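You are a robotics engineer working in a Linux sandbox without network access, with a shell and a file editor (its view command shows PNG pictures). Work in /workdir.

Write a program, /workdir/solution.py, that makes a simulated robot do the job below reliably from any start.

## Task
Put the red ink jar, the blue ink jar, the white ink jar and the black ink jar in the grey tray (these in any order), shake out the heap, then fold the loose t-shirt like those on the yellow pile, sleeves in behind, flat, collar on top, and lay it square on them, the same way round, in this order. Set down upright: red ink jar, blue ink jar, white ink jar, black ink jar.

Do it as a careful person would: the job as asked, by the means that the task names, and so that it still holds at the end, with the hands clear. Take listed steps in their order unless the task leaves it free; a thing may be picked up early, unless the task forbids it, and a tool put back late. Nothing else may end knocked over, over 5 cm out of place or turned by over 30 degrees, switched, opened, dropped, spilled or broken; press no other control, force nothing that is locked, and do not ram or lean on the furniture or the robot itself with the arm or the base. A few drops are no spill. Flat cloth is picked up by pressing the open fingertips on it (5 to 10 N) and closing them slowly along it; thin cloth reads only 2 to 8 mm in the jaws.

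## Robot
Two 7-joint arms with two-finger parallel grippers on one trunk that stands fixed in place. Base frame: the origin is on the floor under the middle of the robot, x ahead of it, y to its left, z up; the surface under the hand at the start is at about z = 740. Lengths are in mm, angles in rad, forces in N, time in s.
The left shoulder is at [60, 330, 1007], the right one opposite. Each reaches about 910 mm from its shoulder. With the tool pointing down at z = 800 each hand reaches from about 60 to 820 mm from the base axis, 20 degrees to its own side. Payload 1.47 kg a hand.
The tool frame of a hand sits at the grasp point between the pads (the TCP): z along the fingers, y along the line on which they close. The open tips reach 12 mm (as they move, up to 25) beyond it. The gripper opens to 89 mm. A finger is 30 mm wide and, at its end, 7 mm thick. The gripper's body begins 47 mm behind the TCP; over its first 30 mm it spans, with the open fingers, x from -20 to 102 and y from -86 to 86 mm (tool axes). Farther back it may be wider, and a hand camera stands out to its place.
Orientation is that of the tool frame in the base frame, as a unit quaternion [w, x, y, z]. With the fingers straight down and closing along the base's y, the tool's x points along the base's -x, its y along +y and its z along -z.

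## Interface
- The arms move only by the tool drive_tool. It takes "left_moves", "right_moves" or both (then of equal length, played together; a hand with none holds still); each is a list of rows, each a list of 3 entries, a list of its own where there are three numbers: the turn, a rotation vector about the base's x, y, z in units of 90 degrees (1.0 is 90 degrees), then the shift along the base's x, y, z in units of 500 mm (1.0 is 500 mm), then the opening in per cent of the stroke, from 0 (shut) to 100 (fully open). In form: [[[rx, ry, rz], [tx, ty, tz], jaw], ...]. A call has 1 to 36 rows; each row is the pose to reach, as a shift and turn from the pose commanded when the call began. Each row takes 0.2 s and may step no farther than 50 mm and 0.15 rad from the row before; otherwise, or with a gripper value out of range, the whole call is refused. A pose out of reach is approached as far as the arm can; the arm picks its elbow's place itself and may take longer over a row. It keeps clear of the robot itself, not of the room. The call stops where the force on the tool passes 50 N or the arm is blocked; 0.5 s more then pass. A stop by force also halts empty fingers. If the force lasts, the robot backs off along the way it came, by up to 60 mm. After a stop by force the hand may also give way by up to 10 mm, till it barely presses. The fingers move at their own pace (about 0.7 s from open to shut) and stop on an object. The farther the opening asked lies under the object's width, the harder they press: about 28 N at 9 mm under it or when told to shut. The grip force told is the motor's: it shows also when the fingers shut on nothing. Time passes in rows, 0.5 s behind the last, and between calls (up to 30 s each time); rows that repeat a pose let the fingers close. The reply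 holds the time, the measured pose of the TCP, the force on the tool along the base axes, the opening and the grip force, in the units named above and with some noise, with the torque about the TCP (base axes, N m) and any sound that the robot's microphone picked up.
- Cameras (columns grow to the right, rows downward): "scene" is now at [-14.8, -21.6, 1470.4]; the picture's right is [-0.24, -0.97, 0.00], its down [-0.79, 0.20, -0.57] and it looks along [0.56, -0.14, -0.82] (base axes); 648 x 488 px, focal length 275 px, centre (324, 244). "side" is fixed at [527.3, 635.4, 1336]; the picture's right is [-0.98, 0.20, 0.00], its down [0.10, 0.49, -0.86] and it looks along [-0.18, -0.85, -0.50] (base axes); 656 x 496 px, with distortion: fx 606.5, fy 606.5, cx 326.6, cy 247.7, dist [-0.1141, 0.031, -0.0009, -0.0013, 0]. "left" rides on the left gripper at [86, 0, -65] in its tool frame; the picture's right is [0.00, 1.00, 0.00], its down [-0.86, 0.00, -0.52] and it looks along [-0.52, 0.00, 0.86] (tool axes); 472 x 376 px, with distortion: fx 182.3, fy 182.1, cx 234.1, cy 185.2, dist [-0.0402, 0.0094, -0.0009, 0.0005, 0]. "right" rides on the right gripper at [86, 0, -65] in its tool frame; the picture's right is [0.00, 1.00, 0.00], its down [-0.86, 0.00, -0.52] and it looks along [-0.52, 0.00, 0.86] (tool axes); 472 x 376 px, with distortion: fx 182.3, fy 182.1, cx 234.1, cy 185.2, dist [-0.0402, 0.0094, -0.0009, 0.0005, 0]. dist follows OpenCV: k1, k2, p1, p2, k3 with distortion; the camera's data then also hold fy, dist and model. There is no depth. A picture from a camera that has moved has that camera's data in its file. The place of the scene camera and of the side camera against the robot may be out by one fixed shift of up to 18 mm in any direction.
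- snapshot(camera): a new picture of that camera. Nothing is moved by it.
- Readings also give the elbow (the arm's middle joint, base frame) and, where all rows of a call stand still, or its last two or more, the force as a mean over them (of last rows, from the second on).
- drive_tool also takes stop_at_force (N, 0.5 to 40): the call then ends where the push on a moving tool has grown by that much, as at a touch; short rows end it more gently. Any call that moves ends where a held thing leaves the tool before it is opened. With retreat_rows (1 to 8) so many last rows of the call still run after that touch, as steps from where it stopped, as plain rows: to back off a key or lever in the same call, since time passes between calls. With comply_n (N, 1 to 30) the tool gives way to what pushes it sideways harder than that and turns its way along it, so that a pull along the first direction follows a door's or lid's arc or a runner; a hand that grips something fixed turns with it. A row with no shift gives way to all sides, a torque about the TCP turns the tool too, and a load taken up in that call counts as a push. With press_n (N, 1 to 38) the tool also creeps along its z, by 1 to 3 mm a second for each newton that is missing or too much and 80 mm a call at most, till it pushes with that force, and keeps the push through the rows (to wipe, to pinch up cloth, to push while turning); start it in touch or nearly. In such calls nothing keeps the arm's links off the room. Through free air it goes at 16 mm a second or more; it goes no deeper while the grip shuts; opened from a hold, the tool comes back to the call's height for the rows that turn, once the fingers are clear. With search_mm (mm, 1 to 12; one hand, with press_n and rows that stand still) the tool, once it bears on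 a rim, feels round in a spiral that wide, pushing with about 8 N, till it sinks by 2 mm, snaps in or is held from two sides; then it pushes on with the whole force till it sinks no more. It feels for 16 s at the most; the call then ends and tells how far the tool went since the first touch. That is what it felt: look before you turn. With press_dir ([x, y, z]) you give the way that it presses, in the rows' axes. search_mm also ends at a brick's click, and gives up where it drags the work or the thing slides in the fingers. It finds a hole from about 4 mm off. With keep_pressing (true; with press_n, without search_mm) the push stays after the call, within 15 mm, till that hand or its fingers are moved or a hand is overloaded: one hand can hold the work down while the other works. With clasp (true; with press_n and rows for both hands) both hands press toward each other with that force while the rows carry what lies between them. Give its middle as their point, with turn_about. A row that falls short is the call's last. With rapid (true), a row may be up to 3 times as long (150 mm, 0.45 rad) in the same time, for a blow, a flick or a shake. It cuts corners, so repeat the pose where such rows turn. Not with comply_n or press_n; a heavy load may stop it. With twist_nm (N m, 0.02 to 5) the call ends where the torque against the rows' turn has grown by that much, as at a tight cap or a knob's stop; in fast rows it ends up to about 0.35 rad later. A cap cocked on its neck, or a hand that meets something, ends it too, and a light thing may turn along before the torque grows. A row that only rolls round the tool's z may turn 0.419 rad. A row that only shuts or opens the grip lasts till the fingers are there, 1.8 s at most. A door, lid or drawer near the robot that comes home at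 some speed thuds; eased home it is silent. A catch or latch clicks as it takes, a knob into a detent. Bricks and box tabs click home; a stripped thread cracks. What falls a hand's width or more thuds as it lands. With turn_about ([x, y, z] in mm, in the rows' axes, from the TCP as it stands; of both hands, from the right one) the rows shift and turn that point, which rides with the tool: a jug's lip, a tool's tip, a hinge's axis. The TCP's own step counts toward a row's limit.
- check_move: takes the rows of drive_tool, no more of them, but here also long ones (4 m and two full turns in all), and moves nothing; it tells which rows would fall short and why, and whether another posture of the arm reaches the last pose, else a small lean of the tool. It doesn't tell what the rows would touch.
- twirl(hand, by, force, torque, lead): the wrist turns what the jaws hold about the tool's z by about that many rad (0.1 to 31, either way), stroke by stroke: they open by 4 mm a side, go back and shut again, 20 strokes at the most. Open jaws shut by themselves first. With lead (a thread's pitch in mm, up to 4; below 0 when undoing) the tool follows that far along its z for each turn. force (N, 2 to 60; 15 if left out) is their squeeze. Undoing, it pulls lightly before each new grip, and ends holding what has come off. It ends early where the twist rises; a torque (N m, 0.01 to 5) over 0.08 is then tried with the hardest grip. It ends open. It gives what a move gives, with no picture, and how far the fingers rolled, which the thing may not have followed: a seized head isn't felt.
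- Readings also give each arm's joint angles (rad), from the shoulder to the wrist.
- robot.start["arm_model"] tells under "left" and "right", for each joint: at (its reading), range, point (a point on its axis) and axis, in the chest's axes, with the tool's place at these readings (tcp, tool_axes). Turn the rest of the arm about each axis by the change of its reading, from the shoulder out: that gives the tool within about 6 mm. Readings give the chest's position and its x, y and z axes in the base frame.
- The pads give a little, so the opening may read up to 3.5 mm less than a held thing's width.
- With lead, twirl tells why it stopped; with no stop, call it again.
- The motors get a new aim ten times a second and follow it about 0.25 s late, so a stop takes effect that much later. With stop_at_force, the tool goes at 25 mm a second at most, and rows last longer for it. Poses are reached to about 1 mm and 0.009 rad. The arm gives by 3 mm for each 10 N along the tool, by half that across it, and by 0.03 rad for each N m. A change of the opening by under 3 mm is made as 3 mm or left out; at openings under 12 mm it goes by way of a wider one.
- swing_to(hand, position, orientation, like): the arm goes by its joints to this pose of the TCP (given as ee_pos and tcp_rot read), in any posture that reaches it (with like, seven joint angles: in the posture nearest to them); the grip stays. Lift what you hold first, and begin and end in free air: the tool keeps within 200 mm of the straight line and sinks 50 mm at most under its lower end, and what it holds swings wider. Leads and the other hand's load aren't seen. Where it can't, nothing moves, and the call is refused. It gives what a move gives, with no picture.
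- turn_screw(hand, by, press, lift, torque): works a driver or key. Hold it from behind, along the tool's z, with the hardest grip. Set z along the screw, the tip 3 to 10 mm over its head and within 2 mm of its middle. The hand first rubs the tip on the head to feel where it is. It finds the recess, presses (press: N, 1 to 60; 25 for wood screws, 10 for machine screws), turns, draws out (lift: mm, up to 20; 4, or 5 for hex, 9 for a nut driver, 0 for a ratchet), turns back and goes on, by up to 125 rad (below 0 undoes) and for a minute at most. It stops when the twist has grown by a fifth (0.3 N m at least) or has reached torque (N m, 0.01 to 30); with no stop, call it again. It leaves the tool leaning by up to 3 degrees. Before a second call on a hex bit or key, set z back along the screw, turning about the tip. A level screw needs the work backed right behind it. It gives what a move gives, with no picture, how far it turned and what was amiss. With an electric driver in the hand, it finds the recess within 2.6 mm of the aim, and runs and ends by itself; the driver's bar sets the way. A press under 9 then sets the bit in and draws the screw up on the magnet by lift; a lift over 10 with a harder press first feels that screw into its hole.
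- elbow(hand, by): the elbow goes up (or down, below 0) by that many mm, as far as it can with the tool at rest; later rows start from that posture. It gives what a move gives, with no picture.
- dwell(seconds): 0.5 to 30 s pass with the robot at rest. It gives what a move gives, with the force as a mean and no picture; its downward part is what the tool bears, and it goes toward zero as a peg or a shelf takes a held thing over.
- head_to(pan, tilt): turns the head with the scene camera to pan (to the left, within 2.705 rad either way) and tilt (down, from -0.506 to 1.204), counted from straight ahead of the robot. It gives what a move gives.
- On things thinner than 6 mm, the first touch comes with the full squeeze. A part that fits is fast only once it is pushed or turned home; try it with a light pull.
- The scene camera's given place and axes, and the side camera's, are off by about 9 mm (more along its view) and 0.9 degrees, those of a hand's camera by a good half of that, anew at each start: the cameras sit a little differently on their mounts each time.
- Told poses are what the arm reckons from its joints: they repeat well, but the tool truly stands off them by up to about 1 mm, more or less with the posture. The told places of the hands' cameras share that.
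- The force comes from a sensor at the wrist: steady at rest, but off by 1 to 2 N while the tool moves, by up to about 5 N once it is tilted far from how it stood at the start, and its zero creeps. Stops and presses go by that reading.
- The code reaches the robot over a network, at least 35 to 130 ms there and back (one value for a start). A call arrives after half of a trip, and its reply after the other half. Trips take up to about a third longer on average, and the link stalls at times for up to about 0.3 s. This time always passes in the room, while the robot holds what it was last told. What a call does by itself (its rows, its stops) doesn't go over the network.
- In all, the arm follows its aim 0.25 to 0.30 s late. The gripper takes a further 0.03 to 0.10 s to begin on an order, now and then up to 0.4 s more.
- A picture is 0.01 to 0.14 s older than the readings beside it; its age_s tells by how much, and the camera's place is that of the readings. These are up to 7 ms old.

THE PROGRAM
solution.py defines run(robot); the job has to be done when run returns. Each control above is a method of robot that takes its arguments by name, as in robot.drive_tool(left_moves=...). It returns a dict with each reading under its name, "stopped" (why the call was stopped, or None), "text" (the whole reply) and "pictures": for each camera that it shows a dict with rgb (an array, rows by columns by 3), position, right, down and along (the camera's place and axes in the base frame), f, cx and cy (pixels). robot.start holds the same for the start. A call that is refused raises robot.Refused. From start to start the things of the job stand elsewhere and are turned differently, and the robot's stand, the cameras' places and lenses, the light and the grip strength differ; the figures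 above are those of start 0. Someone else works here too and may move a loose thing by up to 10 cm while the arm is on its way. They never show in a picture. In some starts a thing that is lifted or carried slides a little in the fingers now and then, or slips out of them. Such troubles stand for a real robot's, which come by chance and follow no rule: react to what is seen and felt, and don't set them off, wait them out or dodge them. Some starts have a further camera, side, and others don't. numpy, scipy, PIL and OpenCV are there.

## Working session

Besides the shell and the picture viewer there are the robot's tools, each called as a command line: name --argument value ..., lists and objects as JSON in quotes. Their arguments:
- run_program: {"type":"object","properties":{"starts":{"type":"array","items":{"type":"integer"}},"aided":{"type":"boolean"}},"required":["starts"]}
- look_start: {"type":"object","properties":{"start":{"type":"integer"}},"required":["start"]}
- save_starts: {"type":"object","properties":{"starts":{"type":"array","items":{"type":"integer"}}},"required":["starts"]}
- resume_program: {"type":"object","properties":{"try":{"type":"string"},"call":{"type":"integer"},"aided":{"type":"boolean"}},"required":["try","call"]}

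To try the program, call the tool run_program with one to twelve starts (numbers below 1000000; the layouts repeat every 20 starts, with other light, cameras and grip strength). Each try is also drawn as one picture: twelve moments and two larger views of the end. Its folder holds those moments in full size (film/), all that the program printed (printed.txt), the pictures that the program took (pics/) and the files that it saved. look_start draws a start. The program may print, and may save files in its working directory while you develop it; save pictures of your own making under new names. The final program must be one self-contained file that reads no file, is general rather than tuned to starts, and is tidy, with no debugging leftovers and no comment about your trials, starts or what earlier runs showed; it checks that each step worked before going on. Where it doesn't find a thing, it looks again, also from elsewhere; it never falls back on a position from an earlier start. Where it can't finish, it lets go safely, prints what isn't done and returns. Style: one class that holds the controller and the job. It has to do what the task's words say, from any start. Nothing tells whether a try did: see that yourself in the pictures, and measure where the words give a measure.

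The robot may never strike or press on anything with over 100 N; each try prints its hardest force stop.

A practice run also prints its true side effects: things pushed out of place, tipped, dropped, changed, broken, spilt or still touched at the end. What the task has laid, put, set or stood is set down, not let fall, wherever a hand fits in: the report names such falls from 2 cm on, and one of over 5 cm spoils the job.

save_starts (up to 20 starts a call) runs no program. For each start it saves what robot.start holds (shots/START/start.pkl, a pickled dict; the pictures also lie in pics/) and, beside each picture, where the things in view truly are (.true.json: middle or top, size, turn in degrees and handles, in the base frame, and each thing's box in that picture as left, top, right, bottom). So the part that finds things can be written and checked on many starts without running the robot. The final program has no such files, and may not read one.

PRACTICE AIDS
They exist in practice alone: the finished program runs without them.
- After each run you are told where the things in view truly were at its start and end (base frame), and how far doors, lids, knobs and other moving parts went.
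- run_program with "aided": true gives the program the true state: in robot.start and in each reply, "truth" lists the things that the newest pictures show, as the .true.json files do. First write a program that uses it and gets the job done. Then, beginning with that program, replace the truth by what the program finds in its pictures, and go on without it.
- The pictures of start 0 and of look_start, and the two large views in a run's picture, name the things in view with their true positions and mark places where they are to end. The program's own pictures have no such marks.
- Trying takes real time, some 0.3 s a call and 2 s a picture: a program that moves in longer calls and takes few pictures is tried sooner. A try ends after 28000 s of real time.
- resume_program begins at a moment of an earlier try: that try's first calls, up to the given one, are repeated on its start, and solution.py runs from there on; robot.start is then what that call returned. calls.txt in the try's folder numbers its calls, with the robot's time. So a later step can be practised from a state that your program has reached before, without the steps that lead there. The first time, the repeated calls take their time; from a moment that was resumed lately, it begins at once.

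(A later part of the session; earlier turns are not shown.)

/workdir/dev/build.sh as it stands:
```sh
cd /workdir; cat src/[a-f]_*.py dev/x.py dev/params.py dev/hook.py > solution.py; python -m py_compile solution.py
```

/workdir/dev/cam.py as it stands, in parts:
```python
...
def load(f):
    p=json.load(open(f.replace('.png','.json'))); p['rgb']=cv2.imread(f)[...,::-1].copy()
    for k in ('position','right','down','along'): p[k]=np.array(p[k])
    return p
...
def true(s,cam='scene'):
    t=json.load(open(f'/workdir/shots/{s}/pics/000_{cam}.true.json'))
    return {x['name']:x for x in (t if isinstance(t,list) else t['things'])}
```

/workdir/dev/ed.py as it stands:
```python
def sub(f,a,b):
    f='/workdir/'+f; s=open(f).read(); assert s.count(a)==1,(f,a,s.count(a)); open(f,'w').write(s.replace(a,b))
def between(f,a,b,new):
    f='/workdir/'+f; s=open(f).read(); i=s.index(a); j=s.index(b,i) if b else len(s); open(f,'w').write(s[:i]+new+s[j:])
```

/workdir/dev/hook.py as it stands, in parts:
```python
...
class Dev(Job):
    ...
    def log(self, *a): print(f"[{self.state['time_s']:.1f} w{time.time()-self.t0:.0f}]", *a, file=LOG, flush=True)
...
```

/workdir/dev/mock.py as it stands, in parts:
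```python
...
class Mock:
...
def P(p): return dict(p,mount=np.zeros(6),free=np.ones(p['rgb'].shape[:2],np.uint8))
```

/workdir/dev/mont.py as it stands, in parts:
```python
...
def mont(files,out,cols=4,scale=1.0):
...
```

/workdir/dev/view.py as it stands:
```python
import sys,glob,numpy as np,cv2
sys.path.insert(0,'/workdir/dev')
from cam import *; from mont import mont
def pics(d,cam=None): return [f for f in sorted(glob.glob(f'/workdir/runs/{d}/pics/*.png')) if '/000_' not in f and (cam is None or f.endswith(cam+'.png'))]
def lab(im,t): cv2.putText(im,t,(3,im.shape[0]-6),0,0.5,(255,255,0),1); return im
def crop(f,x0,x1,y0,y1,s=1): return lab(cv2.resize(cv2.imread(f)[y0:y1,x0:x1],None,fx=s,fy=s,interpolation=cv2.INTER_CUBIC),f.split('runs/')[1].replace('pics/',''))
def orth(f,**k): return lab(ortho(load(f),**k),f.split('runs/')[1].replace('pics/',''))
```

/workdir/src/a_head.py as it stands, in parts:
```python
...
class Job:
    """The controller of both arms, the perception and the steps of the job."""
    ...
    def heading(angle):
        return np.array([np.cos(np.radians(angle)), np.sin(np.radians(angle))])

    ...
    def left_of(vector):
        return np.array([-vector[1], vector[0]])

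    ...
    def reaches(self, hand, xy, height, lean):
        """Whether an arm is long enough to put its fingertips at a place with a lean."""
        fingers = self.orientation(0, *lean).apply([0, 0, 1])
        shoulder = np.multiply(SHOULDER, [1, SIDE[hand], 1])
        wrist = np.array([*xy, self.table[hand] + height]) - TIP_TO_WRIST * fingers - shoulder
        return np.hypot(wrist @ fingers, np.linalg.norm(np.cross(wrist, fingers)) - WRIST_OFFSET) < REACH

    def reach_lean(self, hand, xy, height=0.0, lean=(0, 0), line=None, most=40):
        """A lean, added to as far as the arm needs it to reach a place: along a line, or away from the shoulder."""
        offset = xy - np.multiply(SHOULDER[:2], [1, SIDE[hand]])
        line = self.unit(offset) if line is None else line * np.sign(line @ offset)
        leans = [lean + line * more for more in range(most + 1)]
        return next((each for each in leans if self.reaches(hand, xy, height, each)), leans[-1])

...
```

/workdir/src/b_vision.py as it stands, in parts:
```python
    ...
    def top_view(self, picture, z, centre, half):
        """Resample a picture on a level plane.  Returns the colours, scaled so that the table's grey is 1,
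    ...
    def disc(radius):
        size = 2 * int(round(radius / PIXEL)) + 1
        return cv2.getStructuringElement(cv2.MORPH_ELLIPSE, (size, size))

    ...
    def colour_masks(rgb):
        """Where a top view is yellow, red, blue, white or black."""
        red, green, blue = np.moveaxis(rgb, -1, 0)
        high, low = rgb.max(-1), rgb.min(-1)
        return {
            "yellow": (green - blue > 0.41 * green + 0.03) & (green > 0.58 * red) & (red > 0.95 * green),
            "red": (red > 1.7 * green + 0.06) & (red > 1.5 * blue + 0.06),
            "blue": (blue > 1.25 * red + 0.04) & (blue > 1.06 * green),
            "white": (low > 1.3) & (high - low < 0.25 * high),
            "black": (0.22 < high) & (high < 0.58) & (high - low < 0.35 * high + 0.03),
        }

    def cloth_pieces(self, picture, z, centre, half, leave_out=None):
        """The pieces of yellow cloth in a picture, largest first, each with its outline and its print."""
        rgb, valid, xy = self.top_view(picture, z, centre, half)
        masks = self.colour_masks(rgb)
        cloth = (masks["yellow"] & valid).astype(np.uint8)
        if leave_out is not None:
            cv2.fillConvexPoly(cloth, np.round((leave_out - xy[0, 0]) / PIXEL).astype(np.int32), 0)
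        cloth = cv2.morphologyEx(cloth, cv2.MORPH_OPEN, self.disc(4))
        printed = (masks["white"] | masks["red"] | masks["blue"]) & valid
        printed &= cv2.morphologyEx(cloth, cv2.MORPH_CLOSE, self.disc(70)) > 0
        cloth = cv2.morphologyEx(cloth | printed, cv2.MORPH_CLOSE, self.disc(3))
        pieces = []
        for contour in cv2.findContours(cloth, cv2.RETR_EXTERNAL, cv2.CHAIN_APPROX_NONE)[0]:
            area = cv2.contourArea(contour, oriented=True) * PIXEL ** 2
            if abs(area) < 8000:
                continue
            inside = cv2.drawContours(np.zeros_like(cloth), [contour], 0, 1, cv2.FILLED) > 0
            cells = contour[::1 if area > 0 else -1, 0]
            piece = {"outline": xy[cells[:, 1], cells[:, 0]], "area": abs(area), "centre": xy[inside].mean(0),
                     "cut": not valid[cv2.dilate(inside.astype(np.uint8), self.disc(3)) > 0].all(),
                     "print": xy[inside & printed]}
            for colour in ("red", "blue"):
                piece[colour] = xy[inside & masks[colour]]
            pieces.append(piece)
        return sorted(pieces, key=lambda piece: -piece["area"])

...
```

View /tmp/a.png

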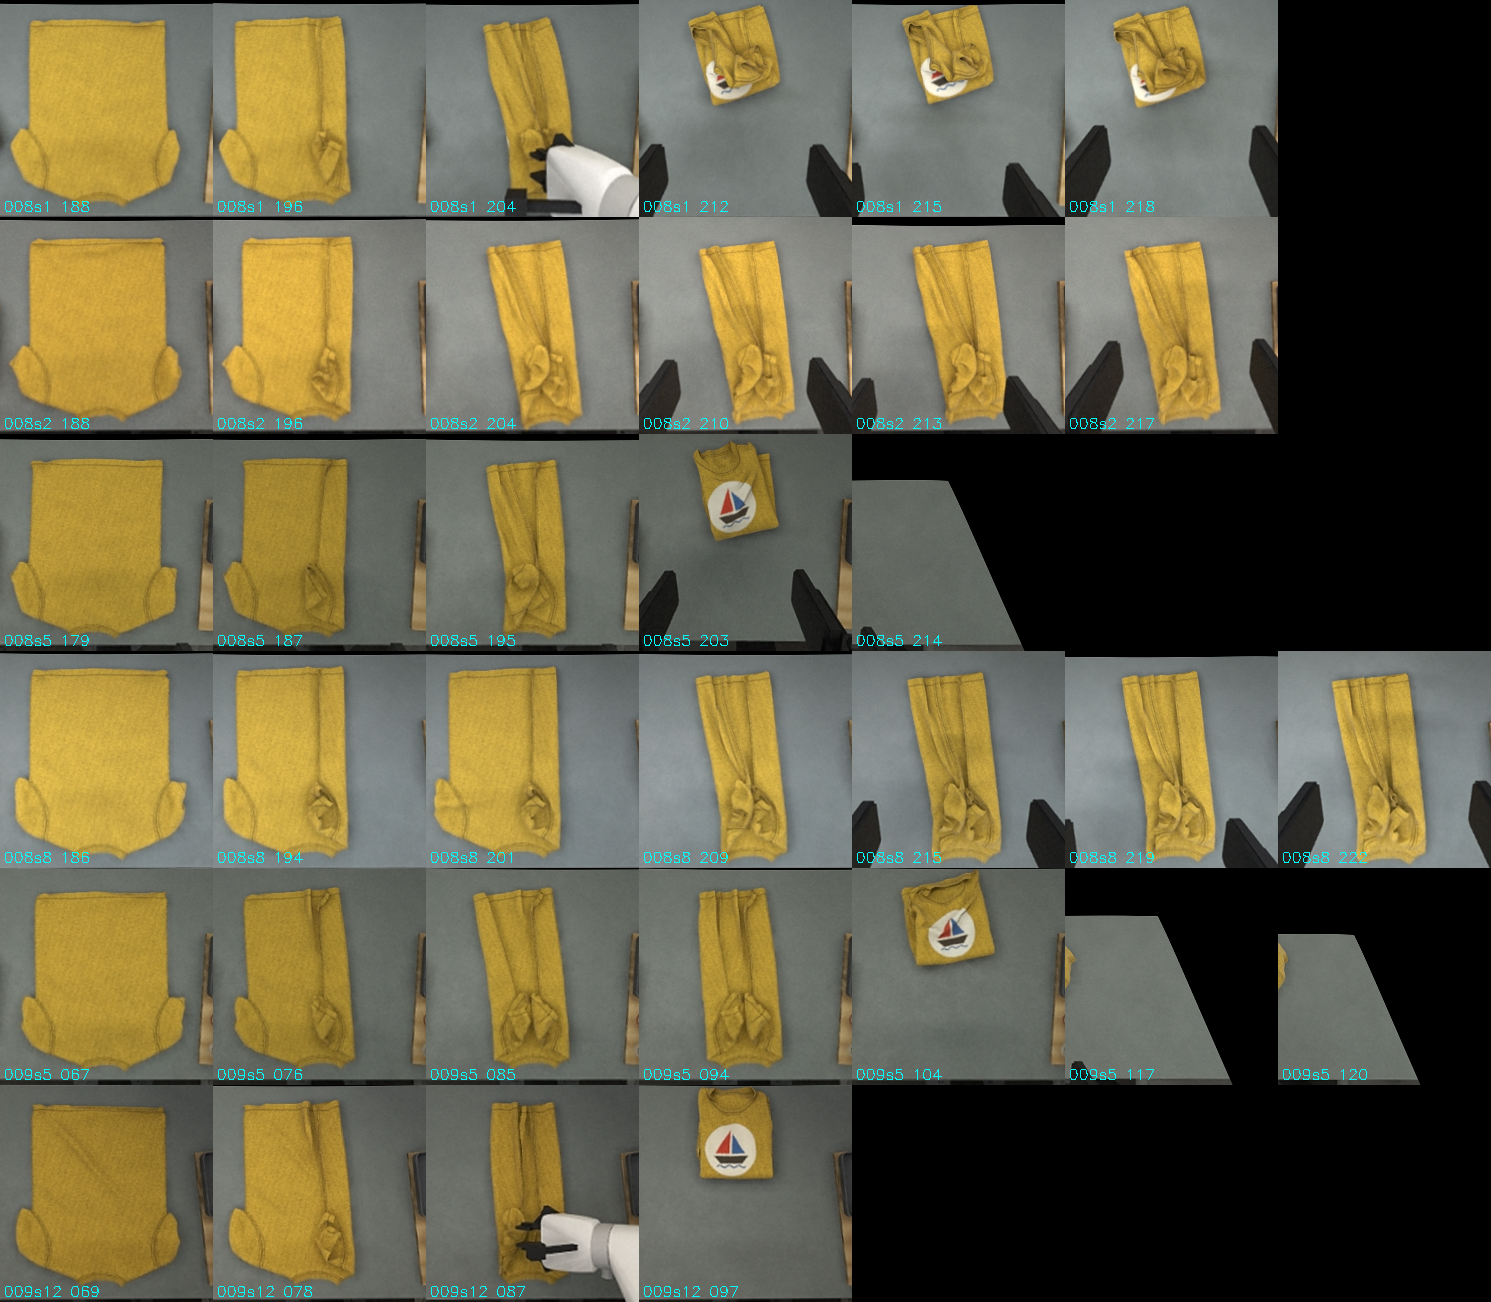

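```bash
cd /workdir; grep -n "def " old/src009/e_*.py | cut -c1-100; sed -n '/def shake_by_hem/,/def shake_out/p' old/src009/e_*.py | cut -c1-200 | head -70; grep -n "PARAMS" -A3 runs/009_start4/solution.py | head -6 | cut -c1-400
```

```text
3:    def pinch(self, grasps, jaw=36.0, height=0.0, over=70.0):
17:    def edge_grasp(self, hand, edge, outward, near_yaw, bite=18.0):
21:    def let_go(self, ways, jaw=30.0):
30:    def look_at_shirt(self, z=3.0):
42:    def corners(self, outline):
50:    def find_hem(self, shirt):
69:    def shirt_frame(self, origin, along, **sizes):
74:    def flat_frame(self, shirt, hem):
88:    def between_hands(self, x, z, half, lean=0.0, y=None):
94:    def sweep(self, stages, step):
97:    def spread_by_ends(self, shirt):
119:    def take_hem(self, hem, left_first):
131:    def shake_by_hem(self, hem, left_first):
160:    def hem_poses(self, middle, z, half, turn, yaws):
166:    def faces_robot(self):
175:    def shake_out(self):
    def shake_by_hem(self, hem, left_first):
        """Hang the shirt from its hem and shake it.  Lay it face down, by drawing it toward the side of its print."""
        taken, turn = self.take_hem(hem, left_first)
        if not taken:
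            return
        half = np.linalg.norm(hem[1] - hem[0]) / 2 - 13
        middle = np.mean(hem, 0)
        yaws = {hand: self.aim[hand][3] for hand in HANDS}
        self.sweep([self.hem_poses(middle + (np.array([500, self.lane]) - middle) * part, 30 + 200 * part, half,
                                   turn * (1 - part), {hand: yaws[hand] - turn for hand in HANDS})
                    for part in (0.25, 0.5, 0.75, 1)], 90)
        high, low = self.between_hands(400, 490, half, 10), self.between_hands(400, 450, half, 10)
        self.sweep([high, low, high, high], 90)
        way = -1 if self.faces_robot() else 1
        self.shot('hanging')
        stations = [(377, 480), (353, 470), (330, 460), (330, 460), (340, 442), (350, 425), (385, 397)]
        if self.P.get('prelay'):
            stations = [(460, 480), (520, 460), (520, 460), (500, 420), (450, 370), (400, 320), (340, 250), (340, 250), (340, 330), (335, 400), (330, 460)] + stations[3:]
        if way < 0:
            stations = [(630, 490), (580, 490), (520, 490)] + ([] if self.P.get('prelay') else [(460, 490), (410, 490)]) + stations
        stations += [(420 + 270 * i / 7, 370 - 295 * i / 7) for i in range(8)] + [(712, 53), (735, 32)]
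        stages = []
        for x, z in stations:
            x = x if way > 0 else 1090 - x
            lean = 10 + 28 * np.clip((np.hypot(x - 60, z + 30) - 660) / 190, 0, 1) * (way < 0)
            stages.append(self.between_hands(x - 0.4 * (lean - 10), z, half, lean))
        self.sweep(stages, 90)
        self.let_go(dict.fromkeys(HANDS, np.array([way, 0.0])))

    def hem_poses(self, middle, z, half, turn, yaws):
        """Poses of both hands on a hem that is turned by an angle from lying across the lane."""
        line = self.heading(90 + turn)
        return {hand: self.pose(*(middle + SIDE[hand] * half * line), self.table[hand] + z, yaws[hand] + turn)
                for hand in HANDS}

    def faces_robot(self):
        """Whether the head's camera sees the print on the shirt that hangs between the hands."""
        picture = self.snapshot("scene")
        x, z = self.aim["left"][0], self.aim["left"][2]
        ys, zs = np.meshgrid(self.lane + np.arange(-100, 100, 2.0), z - np.arange(180, 420, 2.0))
        pixels = self.project(picture, np.dstack([np.full_like(ys, x), ys, zs])).astype(np.float32)
        masks = self.colour_masks(cv2.remap(np.asarray(picture["rgb"], np.float32), pixels, None, cv2.INTER_LINEAR))
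        return masks["red"].sum() + masks["blue"].sum() > 40

    def shake_out(self):
942:PARAMS = {0: dict(untuck=1), 1: dict(untuck=1, uin=20, ulean=30, steps=1), 2: dict(prelay=1), 3: dict(low=1), 5: dict(steps=1), 8: dict(untuck=1, uin=60, ulean=20, ubite=8, rflip=32),
943-          10: dict(low=1, steps=1, drop=55), 12: dict(drop=55, cbite=22), 4: dict(lane=110), 6: dict(untuck=1, steps=1), 7: dict(prelay=1, steps=1), 11: dict(untuck=1, uin=30, ulean=30)}
944-
945-import time, traceback
--
954:        self.P = PARAMS.get(self.k, {})
```

```bash
cd /workdir; cat > /tmp/t.py <<'E'
import sys; sys.path.insert(0,'/workdir/dev')
from mock import *
J=solution.Job(Mock(0))
for s in range(20):
    t={}
    for cam in ('left','scene','side'):
        try:
            for x in (lambda j: j if isinstance(j,list) else j['things'])(json.load(open(f'/workdir/shots/{s}/pics/000_{cam}.true.json'))):
                if 'folded' in x['name']: t=x
        except Exception as e: pass
    c=np.array(t['centre'][:2]); yaw=(t['yaw']+45)%90-45; a=J.heading(yaw); sd=J.left_of(a); out=[]
    for half,most in ((68,40),(68,55),(50,55)):
        near=c-a*(109-28); run=190
        while not J.reaches('right',near+a*run-sd*half,230,J.reach_lean('right',near+a*run-sd*half,230,a*15,most=most)): run-=5
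        out.append((run,round(np.linalg.norm(J.reach_lean('right',near+a*run-sd*half,230,a*15,most=most)))))
    print(s,c,round(yaw),out)
print(t)
E
python /tmp/t.py; grep -h "^\[[0-9. w]*\] \(half\|laid\)" runs/009_start{12,5}/log.txt runs/010_start{2,9}/log.txt | sed -e "s/'//g; s/\.0\([],} ]\)/\1/g; s/, /,/g; s/  */ /g" | cut -c1-520
```

```text
[123.2 w1221] half True {centre: [695.4,72.3],ahead: [1,-0.007],width: 170.5,length: 210.5} {centre: [682,74,755],corners: [[591,153,764],[588,-14,757],[783,-5,751],[797,150,770]],top_z: 779,own_corners: [[784,83,756],[774,48,756],[645,28,754],[642,156,767]],lies_open: 0.25,neck: [802,83,750]}
[142.7 w1799] laid True None {centre: [527,440,802],corners: [[429,415,798],[627,350,773],[617,506,805],[432,507,795]],top_z: 836,own_corners: [[615,454,801],[559,428,784],[634,367,749],[525,518,795]],lies_open: 0.22,neck: [623,439,803]} {centre: [517,444,750],size: [189,229,21],yaw: -90,tilt: 0,foot_top_z: [738,762]}
[132.6 w1243] half True {centre: [687.9,80.8],ahead: [0.984,0.181],width: 191.8,length: 196.9} {centre: [682,77,754],corners: [[580,152,767],[610,-33,756],[807,11,766],[760,192,742]],top_z: 785,own_corners: [[769,155,748],[773,57,749],[693,16,749],[603,136,770]],lies_open: 0.27,neck: [767,80,766]}
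[156 w1586] laid True None {centre: [537,406,799],corners: [[422,414,795],[595,279,745],[640,415,795],[461,508,796]],top_z: 835,own_corners: [[613,360,780],[599,338,772],[601,304,741],[515,487,782]],lies_open: 0.24,neck: [632,390,813]} {centre: [513,421,750],size: [189,229,21],yaw: -97,tilt: 0,foot_top_z: [738,762]}
[312.8 w2445] half True {centre: [679.5,46.1],ahead: [0.994,0.11],width: 188.9,length: 206.6} {centre: [665,45,755],corners: [[566,128,755],[588,-58,754],[774,-38,742],[761,148,742]],top_z: 782,own_corners: [[762,86,754],[750,16,746],[683,2,758],[584,106,757]],lies_open: 0.28,neck: [782,68,746]}
[332.6 w2621] laid True {area: 39630.4,centre: [522.6,406.7],ahead: [1,0.003],width: 204.2,length: 205.7} {centre: [512,405,797],corners: [[425,497,797],[418,313,797],[611,310,793],[609,490,789]],top_z: 822,own_corners: [[613,432,790],[588,377,793],[525,370,804],[445,479,791]],lies_open: 0.28,neck: [625,409,783]} {centre: [521,403,750],size: [189,229,21],yaw: -95,tilt: 0,foot_top_z: [738,762]}
[222.2 w1790] half True {centre: [693.9,17.4],ahead: [0.996,0.089],width: 197.7,length: 213.1} {centre: [679,15,754],corners: [[579,100,755],[599,-87,752],[796,-68,759],[766,119,742]],top_z: 786,own_corners: [[772,70,752],[768,-5,749],[710,19,753],[611,39,752]],lies_open: 0.29,neck: [799,40,748]}
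[243.2 w1966] laid True {area: 43506,centre: [455.6,379.5],ahead: [0.996,0.093],width: 220.3,length: 207} {centre: [448,377,794],corners: [[345,463,793],[359,280,801],[544,266,773],[547,484,776]],top_z: 818,own_corners: [[553,457,783],[524,359,801],[503,364,796],[422,400,794]],lies_open: 0.31,neck: [557,397,782]} {centre: [443,375,771],size: [189,229,21],yaw: -87,tilt: 0,foot_top_z: [761,782]}Traceback (most recent call last):
  File "/tmp/t.py", line 11, in <module>
    c=np.array(t['centre'][:2]); yaw=(t['yaw']+45)%90-45; a=J.heading(yaw); sd=J.left_of(a); out=[]
               ~^^^^^^^^^^
KeyError: 'centre'
```

```bash
cd /workdir; sed -i "s/if 'folded' in x\['name'\]: t=x/if 'folded' in x['name'] and 'centre' in x: t=x/" /tmp/t.py; sed -i "s/^    c=np.array(t\['centre'\]/    if not t: print(s,'none'); continue\n    c=np.array(t['centre']/" /tmp/t.py; python /tmp/t.py
```

```text
0 none
1 none
2 none
3 [497. 434.] 9 [(160, 52), (190, 62), (180, 67)]
4 none
5 none
6 none
7 none
8 none
9 none
10 none
11 none
12 none
13 none
14 [507. 425.] 9 [(165, 52), (190, 61), (180, 65)]
15 none
16 none
17 none
18 none
19 none
{}
```

```bash
cd /workdir; python - <<'E'
import json,glob
for s in (0,1):
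  for f in glob.glob(f'shots/{s}/pics/*.true.json'):
    j=json.load(open(f)); j=j if isinstance(j,list) else j['things']
    print(f,[{k:v for k,v in x.items() if k!='box'} for x in j if 'fold' in x['name'] or 'pile' in x['name']])
E
grep -h "\] pile" runs/010_*/log.txt | sed -e "s/'//g; s/\.0\([],} ]\)/\1/g; s/, /,/g; s/  */ /g" | sed 's/.*{area/{area/' | cut -c1-200
```

```text
shots/0/pics/000_side.true.json []
shots/0/pics/000_scene.true.json []
shots/0/pics/000_right.true.json []
shots/0/pics/000_left.true.json []
shots/1/pics/000_side.true.json []
shots/1/pics/000_scene.true.json []
shots/1/pics/000_right.true.json []
shots/1/pics/000_left.true.json []
{area: 34959.4,centre: [510.3,425.9],ahead: [0.971,0.238],width: 177.2,length: 206.2,top: 779.9} {centre: [518,437,750],size: [189,229,21],yaw: -77,tilt: 0,foot_top_z: [738,762]}
{area: 35318.2,centre: [518.7,421.3],ahead: [0.875,0.485],width: 178.3,length: 206.5,top: 780.6} {centre: [523,424,750],size: [189,229,21],yaw: -62,tilt: 0,foot_top_z: [738,762]}
{area: 34517.2,centre: [514.6,418.1],ahead: [0.995,0.103],width: 176.2,length: 204.1,top: 780.7} {centre: [523,427,750],size: [189,229,21],yaw: -85,tilt: 0,foot_top_z: [738,762]}
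{area: 34663.5,centre: [493.3,439.1],ahead: [0.996,-0.094],width: 176.9,length: 204.4,top: 780.7} {centre: [501,439,750],size: [189,229,21],yaw: -95,tilt: 0,foot_top_z: [738,762]}
{area: 34881.8,centre: [508.4,439.1],ahead: [0.998,0.058],width: 176,length: 205.6,top: 780.4} {centre: [517,444,750],size: [189,229,21],yaw: -90,tilt: 0,foot_top_z: [738,762]}
{area: 34953.8,centre: [512.3,403.2],ahead: [0.999,-0.047],width: 176.2,length: 206.1,top: 780.5} {centre: [521,403,750],size: [189,229,21],yaw: -95,tilt: 0,foot_top_z: [738,762]}
{area: 35035.9,centre: [487.5,423.3],ahead: [0.987,0.162],width: 178.4,length: 205,top: 779.4} {centre: [497,434,750],size: [189,229,21],yaw: -81,tilt: 0,foot_top_z: [738,762]}
{area: 34558.9,centre: [496.7,435.9],ahead: [0.982,-0.188],width: 175.6,length: 206.1,top: 779.9} {centre: [504,433,750],size: [189,229,21],yaw: -103,tilt: 0,foot_top_z: [738,762]}
{area: 34646.6,centre: [489.4,421.6],ahead: [0.989,-0.15],width: 176.2,length: 203.4,top: 780.1} {centre: [497,419,750],size: [189,229,21],yaw: -100,tilt: 0,foot_top_z: [738,762]}
{area: 35012.2,centre: [493.4,433.2],ahead: [0.965,0.262],width: 177.3,length: 206.6,top: 780.3} {centre: [500,443,750],size: [189,229,21],yaw: -76,tilt: 0,foot_top_z: [738,762]}
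{area: 35229.4,centre: [510.7,433],ahead: [1,0.016],width: 177.4,length: 207.1,top: 780.6} {centre: [518,437,750],size: [189,229,21],yaw: -91,tilt: 0,foot_top_z: [738,762]}
{area: 34515,centre: [446.7,377],ahead: [0.998,0.055],width: 176,length: 203.8,top: 780.3} {centre: [455,382,750],size: [189,229,21],yaw: -89,tilt: 0,foot_top_z: [738,762]}
```

```bash
cd /workdir; grep -h " run \|lay_on_pile\|\] over\|\] hang\|\] down" runs/010_start2/log.txt | sed -e "s/'//g; s/\.0\([],} ]\)/\1/g; s/, /,/g; s/  */ /g; s/ w[0-9]*\]/]/" | cut -c1-250; python - <<'E'
import sys; sys.path.insert(0,'/workdir/dev')
from view import *
ims=[]
for r in ('010_start2','010_start9'):
    fs=pics(r,'side')[-3:]; print(fs)
    ims+=[lab(cv2.imread(f),f[-22:]) for f in fs]
    f=pics(r,'right')[-1]; ims.append(lab(cv2.resize(cv2.imread(f),None,fx=1.3,fy=1.3),f[-22:]))
mont(ims,'/tmp/a.png',4,0.72)
E
```

```text
[320.1] lay_on_pile<run ok | L [661,118,1010,276,15,2] F[-0.4,0.6,-0.5] o7.8 g14.9 | R [678,-29,1011,96,14,2] F[-0.1,-0.2,-0.2] o6.5 g27.7 
[320.1] hang {centre: [684,47,910],corners: [[663,138,989],[684,-54,994],[736,-33,830],[727,139,850]],top_z: 1009,own_corners: [[670,69,796],[690,13,818],[685,6,892],[669,117,981]],lies_open: 0.1,neck: [709,62,799]}
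[320.1] run 179 179
[323.6] lay_on_pile<run ok | L [612,472,1010,267,15,-1] F[-0.5,-0.9,-0.3] o7.8 g15.7 | R [599,314,1012,87,37,25] F[-0.3,0.8,-1.6] o5.9 g27.9 
[323.6] over {centre: [624,397,917],corners: [[569,329,806],[665,306,850],[664,478,849],[617,491,988]],top_z: 1015,own_corners: [[614,419,796],[625,377,822],[623,374,898],[620,470,980]],lies_open: 0.11,neck: [654,393,810]}
[326.8] lay_on_pile<run ok | L [434,482,813,267,20,-1] F[1.8,-0.2,6.5] o8.1 g15.8 | R [426,330,814,87,22,4] F[0.1,0.3,3.1] o5.9 g28.4 
[326.8] down {centre: [512,405,796],corners: [[440,501,792],[430,306,796],[610,309,794],[610,490,791]],top_z: 821,own_corners: [[611,431,791],[587,377,795],[524,370,804],[445,480,786]],lies_open: 0.26,neck: [624,408,783]}
[329.3] let_go<lay_on_pile ok | L [402,482,881,267,20,-1] F[-0.7,1.1,-0.4] o29.4 g0 | R [394,334,881,87,22,3] F[0,-0.4,-0.3] o30.1 g0 
['/workdir/runs/010_start2/pics/199_side.png', '/workdir/runs/010_start2/pics/202_side.png', '/workdir/runs/010_start2/pics/205_side.png']
['/workdir/runs/010_start9/pics/166_side.png', '/workdir/runs/010_start9/pics/169_side.png', '/workdir/runs/010_start9/pics/172_side.png']
```

View /tmp/a.png

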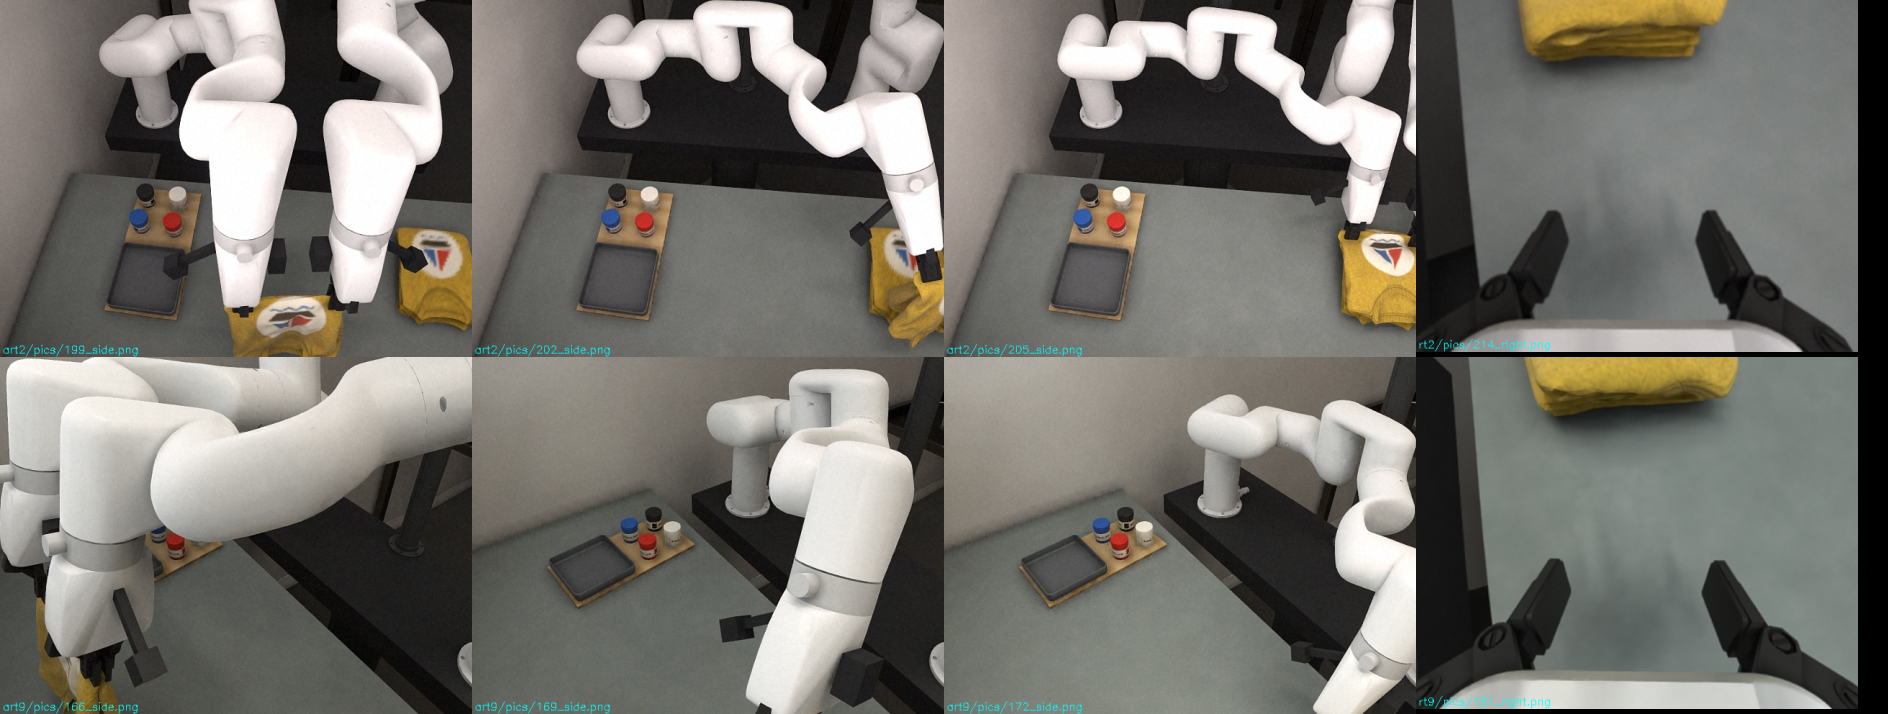

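```bash
cd /workdir; python - <<'E'
import sys; sys.path.insert(0,'/workdir/dev')
from ed import *
sub('src/b_vision.py','''        printed = (masks["white"] | masks["red"] | masks["blue"]) & valid
        printed &= cv2.morphologyEx(cloth, cv2.MORPH_CLOSE, self.disc(70)) > 0
''','''        hulls = np.zeros_like(cloth)
        for contour in cv2.findContours(cloth, cv2.RETR_EXTERNAL, cv2.CHAIN_APPROX_SIMPLE)[0]:
            cv2.fillConvexPoly(hulls, cv2.convexHull(contour), 1)
        printed = (masks["white"] | masks["red"] | masks["blue"]) & valid & (hulls > 0)
''')
sub('src/b_vision.py','(low > 1.3)','(low > 1.4)')
E
sh dev/build.sh; cat > /tmp/t.py <<'E'
import sys; sys.path.insert(0,'/workdir/dev')
from mock import *
import re
J=solution.Job(Mock(0)); ims=[]
for r in sorted(glob.glob('/workdir/runs/010_*')):
    r=r.split('/')[-1]; lane=float(re.search(r'lane ([-\d.]+)',open(f'/workdir/runs/{r}/log.txt').read()).group(1))
    for f in [f for f in pics(r,'scene') if int(f.split('/')[-1][:3])>30][:2]:
        p=P(load(f)); ps=J.cloth_pieces(p,740+280-60,(520,lane),170)
        rgb,valid,xy=J.top_view(p,960,(520,lane),170)
        im=np.ascontiguousarray((np.clip(rgb*100,0,255).astype(np.uint8)[...,::-1]).transpose(1,0,2)[::-1,::-1])
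        t=[(int(len(q['red'])*2.25),int(len(q['blue'])*2.25),int(len(q['print'])*2.25), int(q['red'][:,1].mean()-q['blue'][:,1].mean()) if len(q['red'])*len(q['blue']) else 0) for q in ps[:1]]
        cv2.putText(im,str(t)[2:-2],(2,14),0,0.45,(0,255,0),1)
        ims.append(lab(im,r[4:]+' '+f.split('/')[-1][:3]))
mont(ims,'/tmp/a.png',6)
E
python /tmp/t.py
```

```text
(no output)
```

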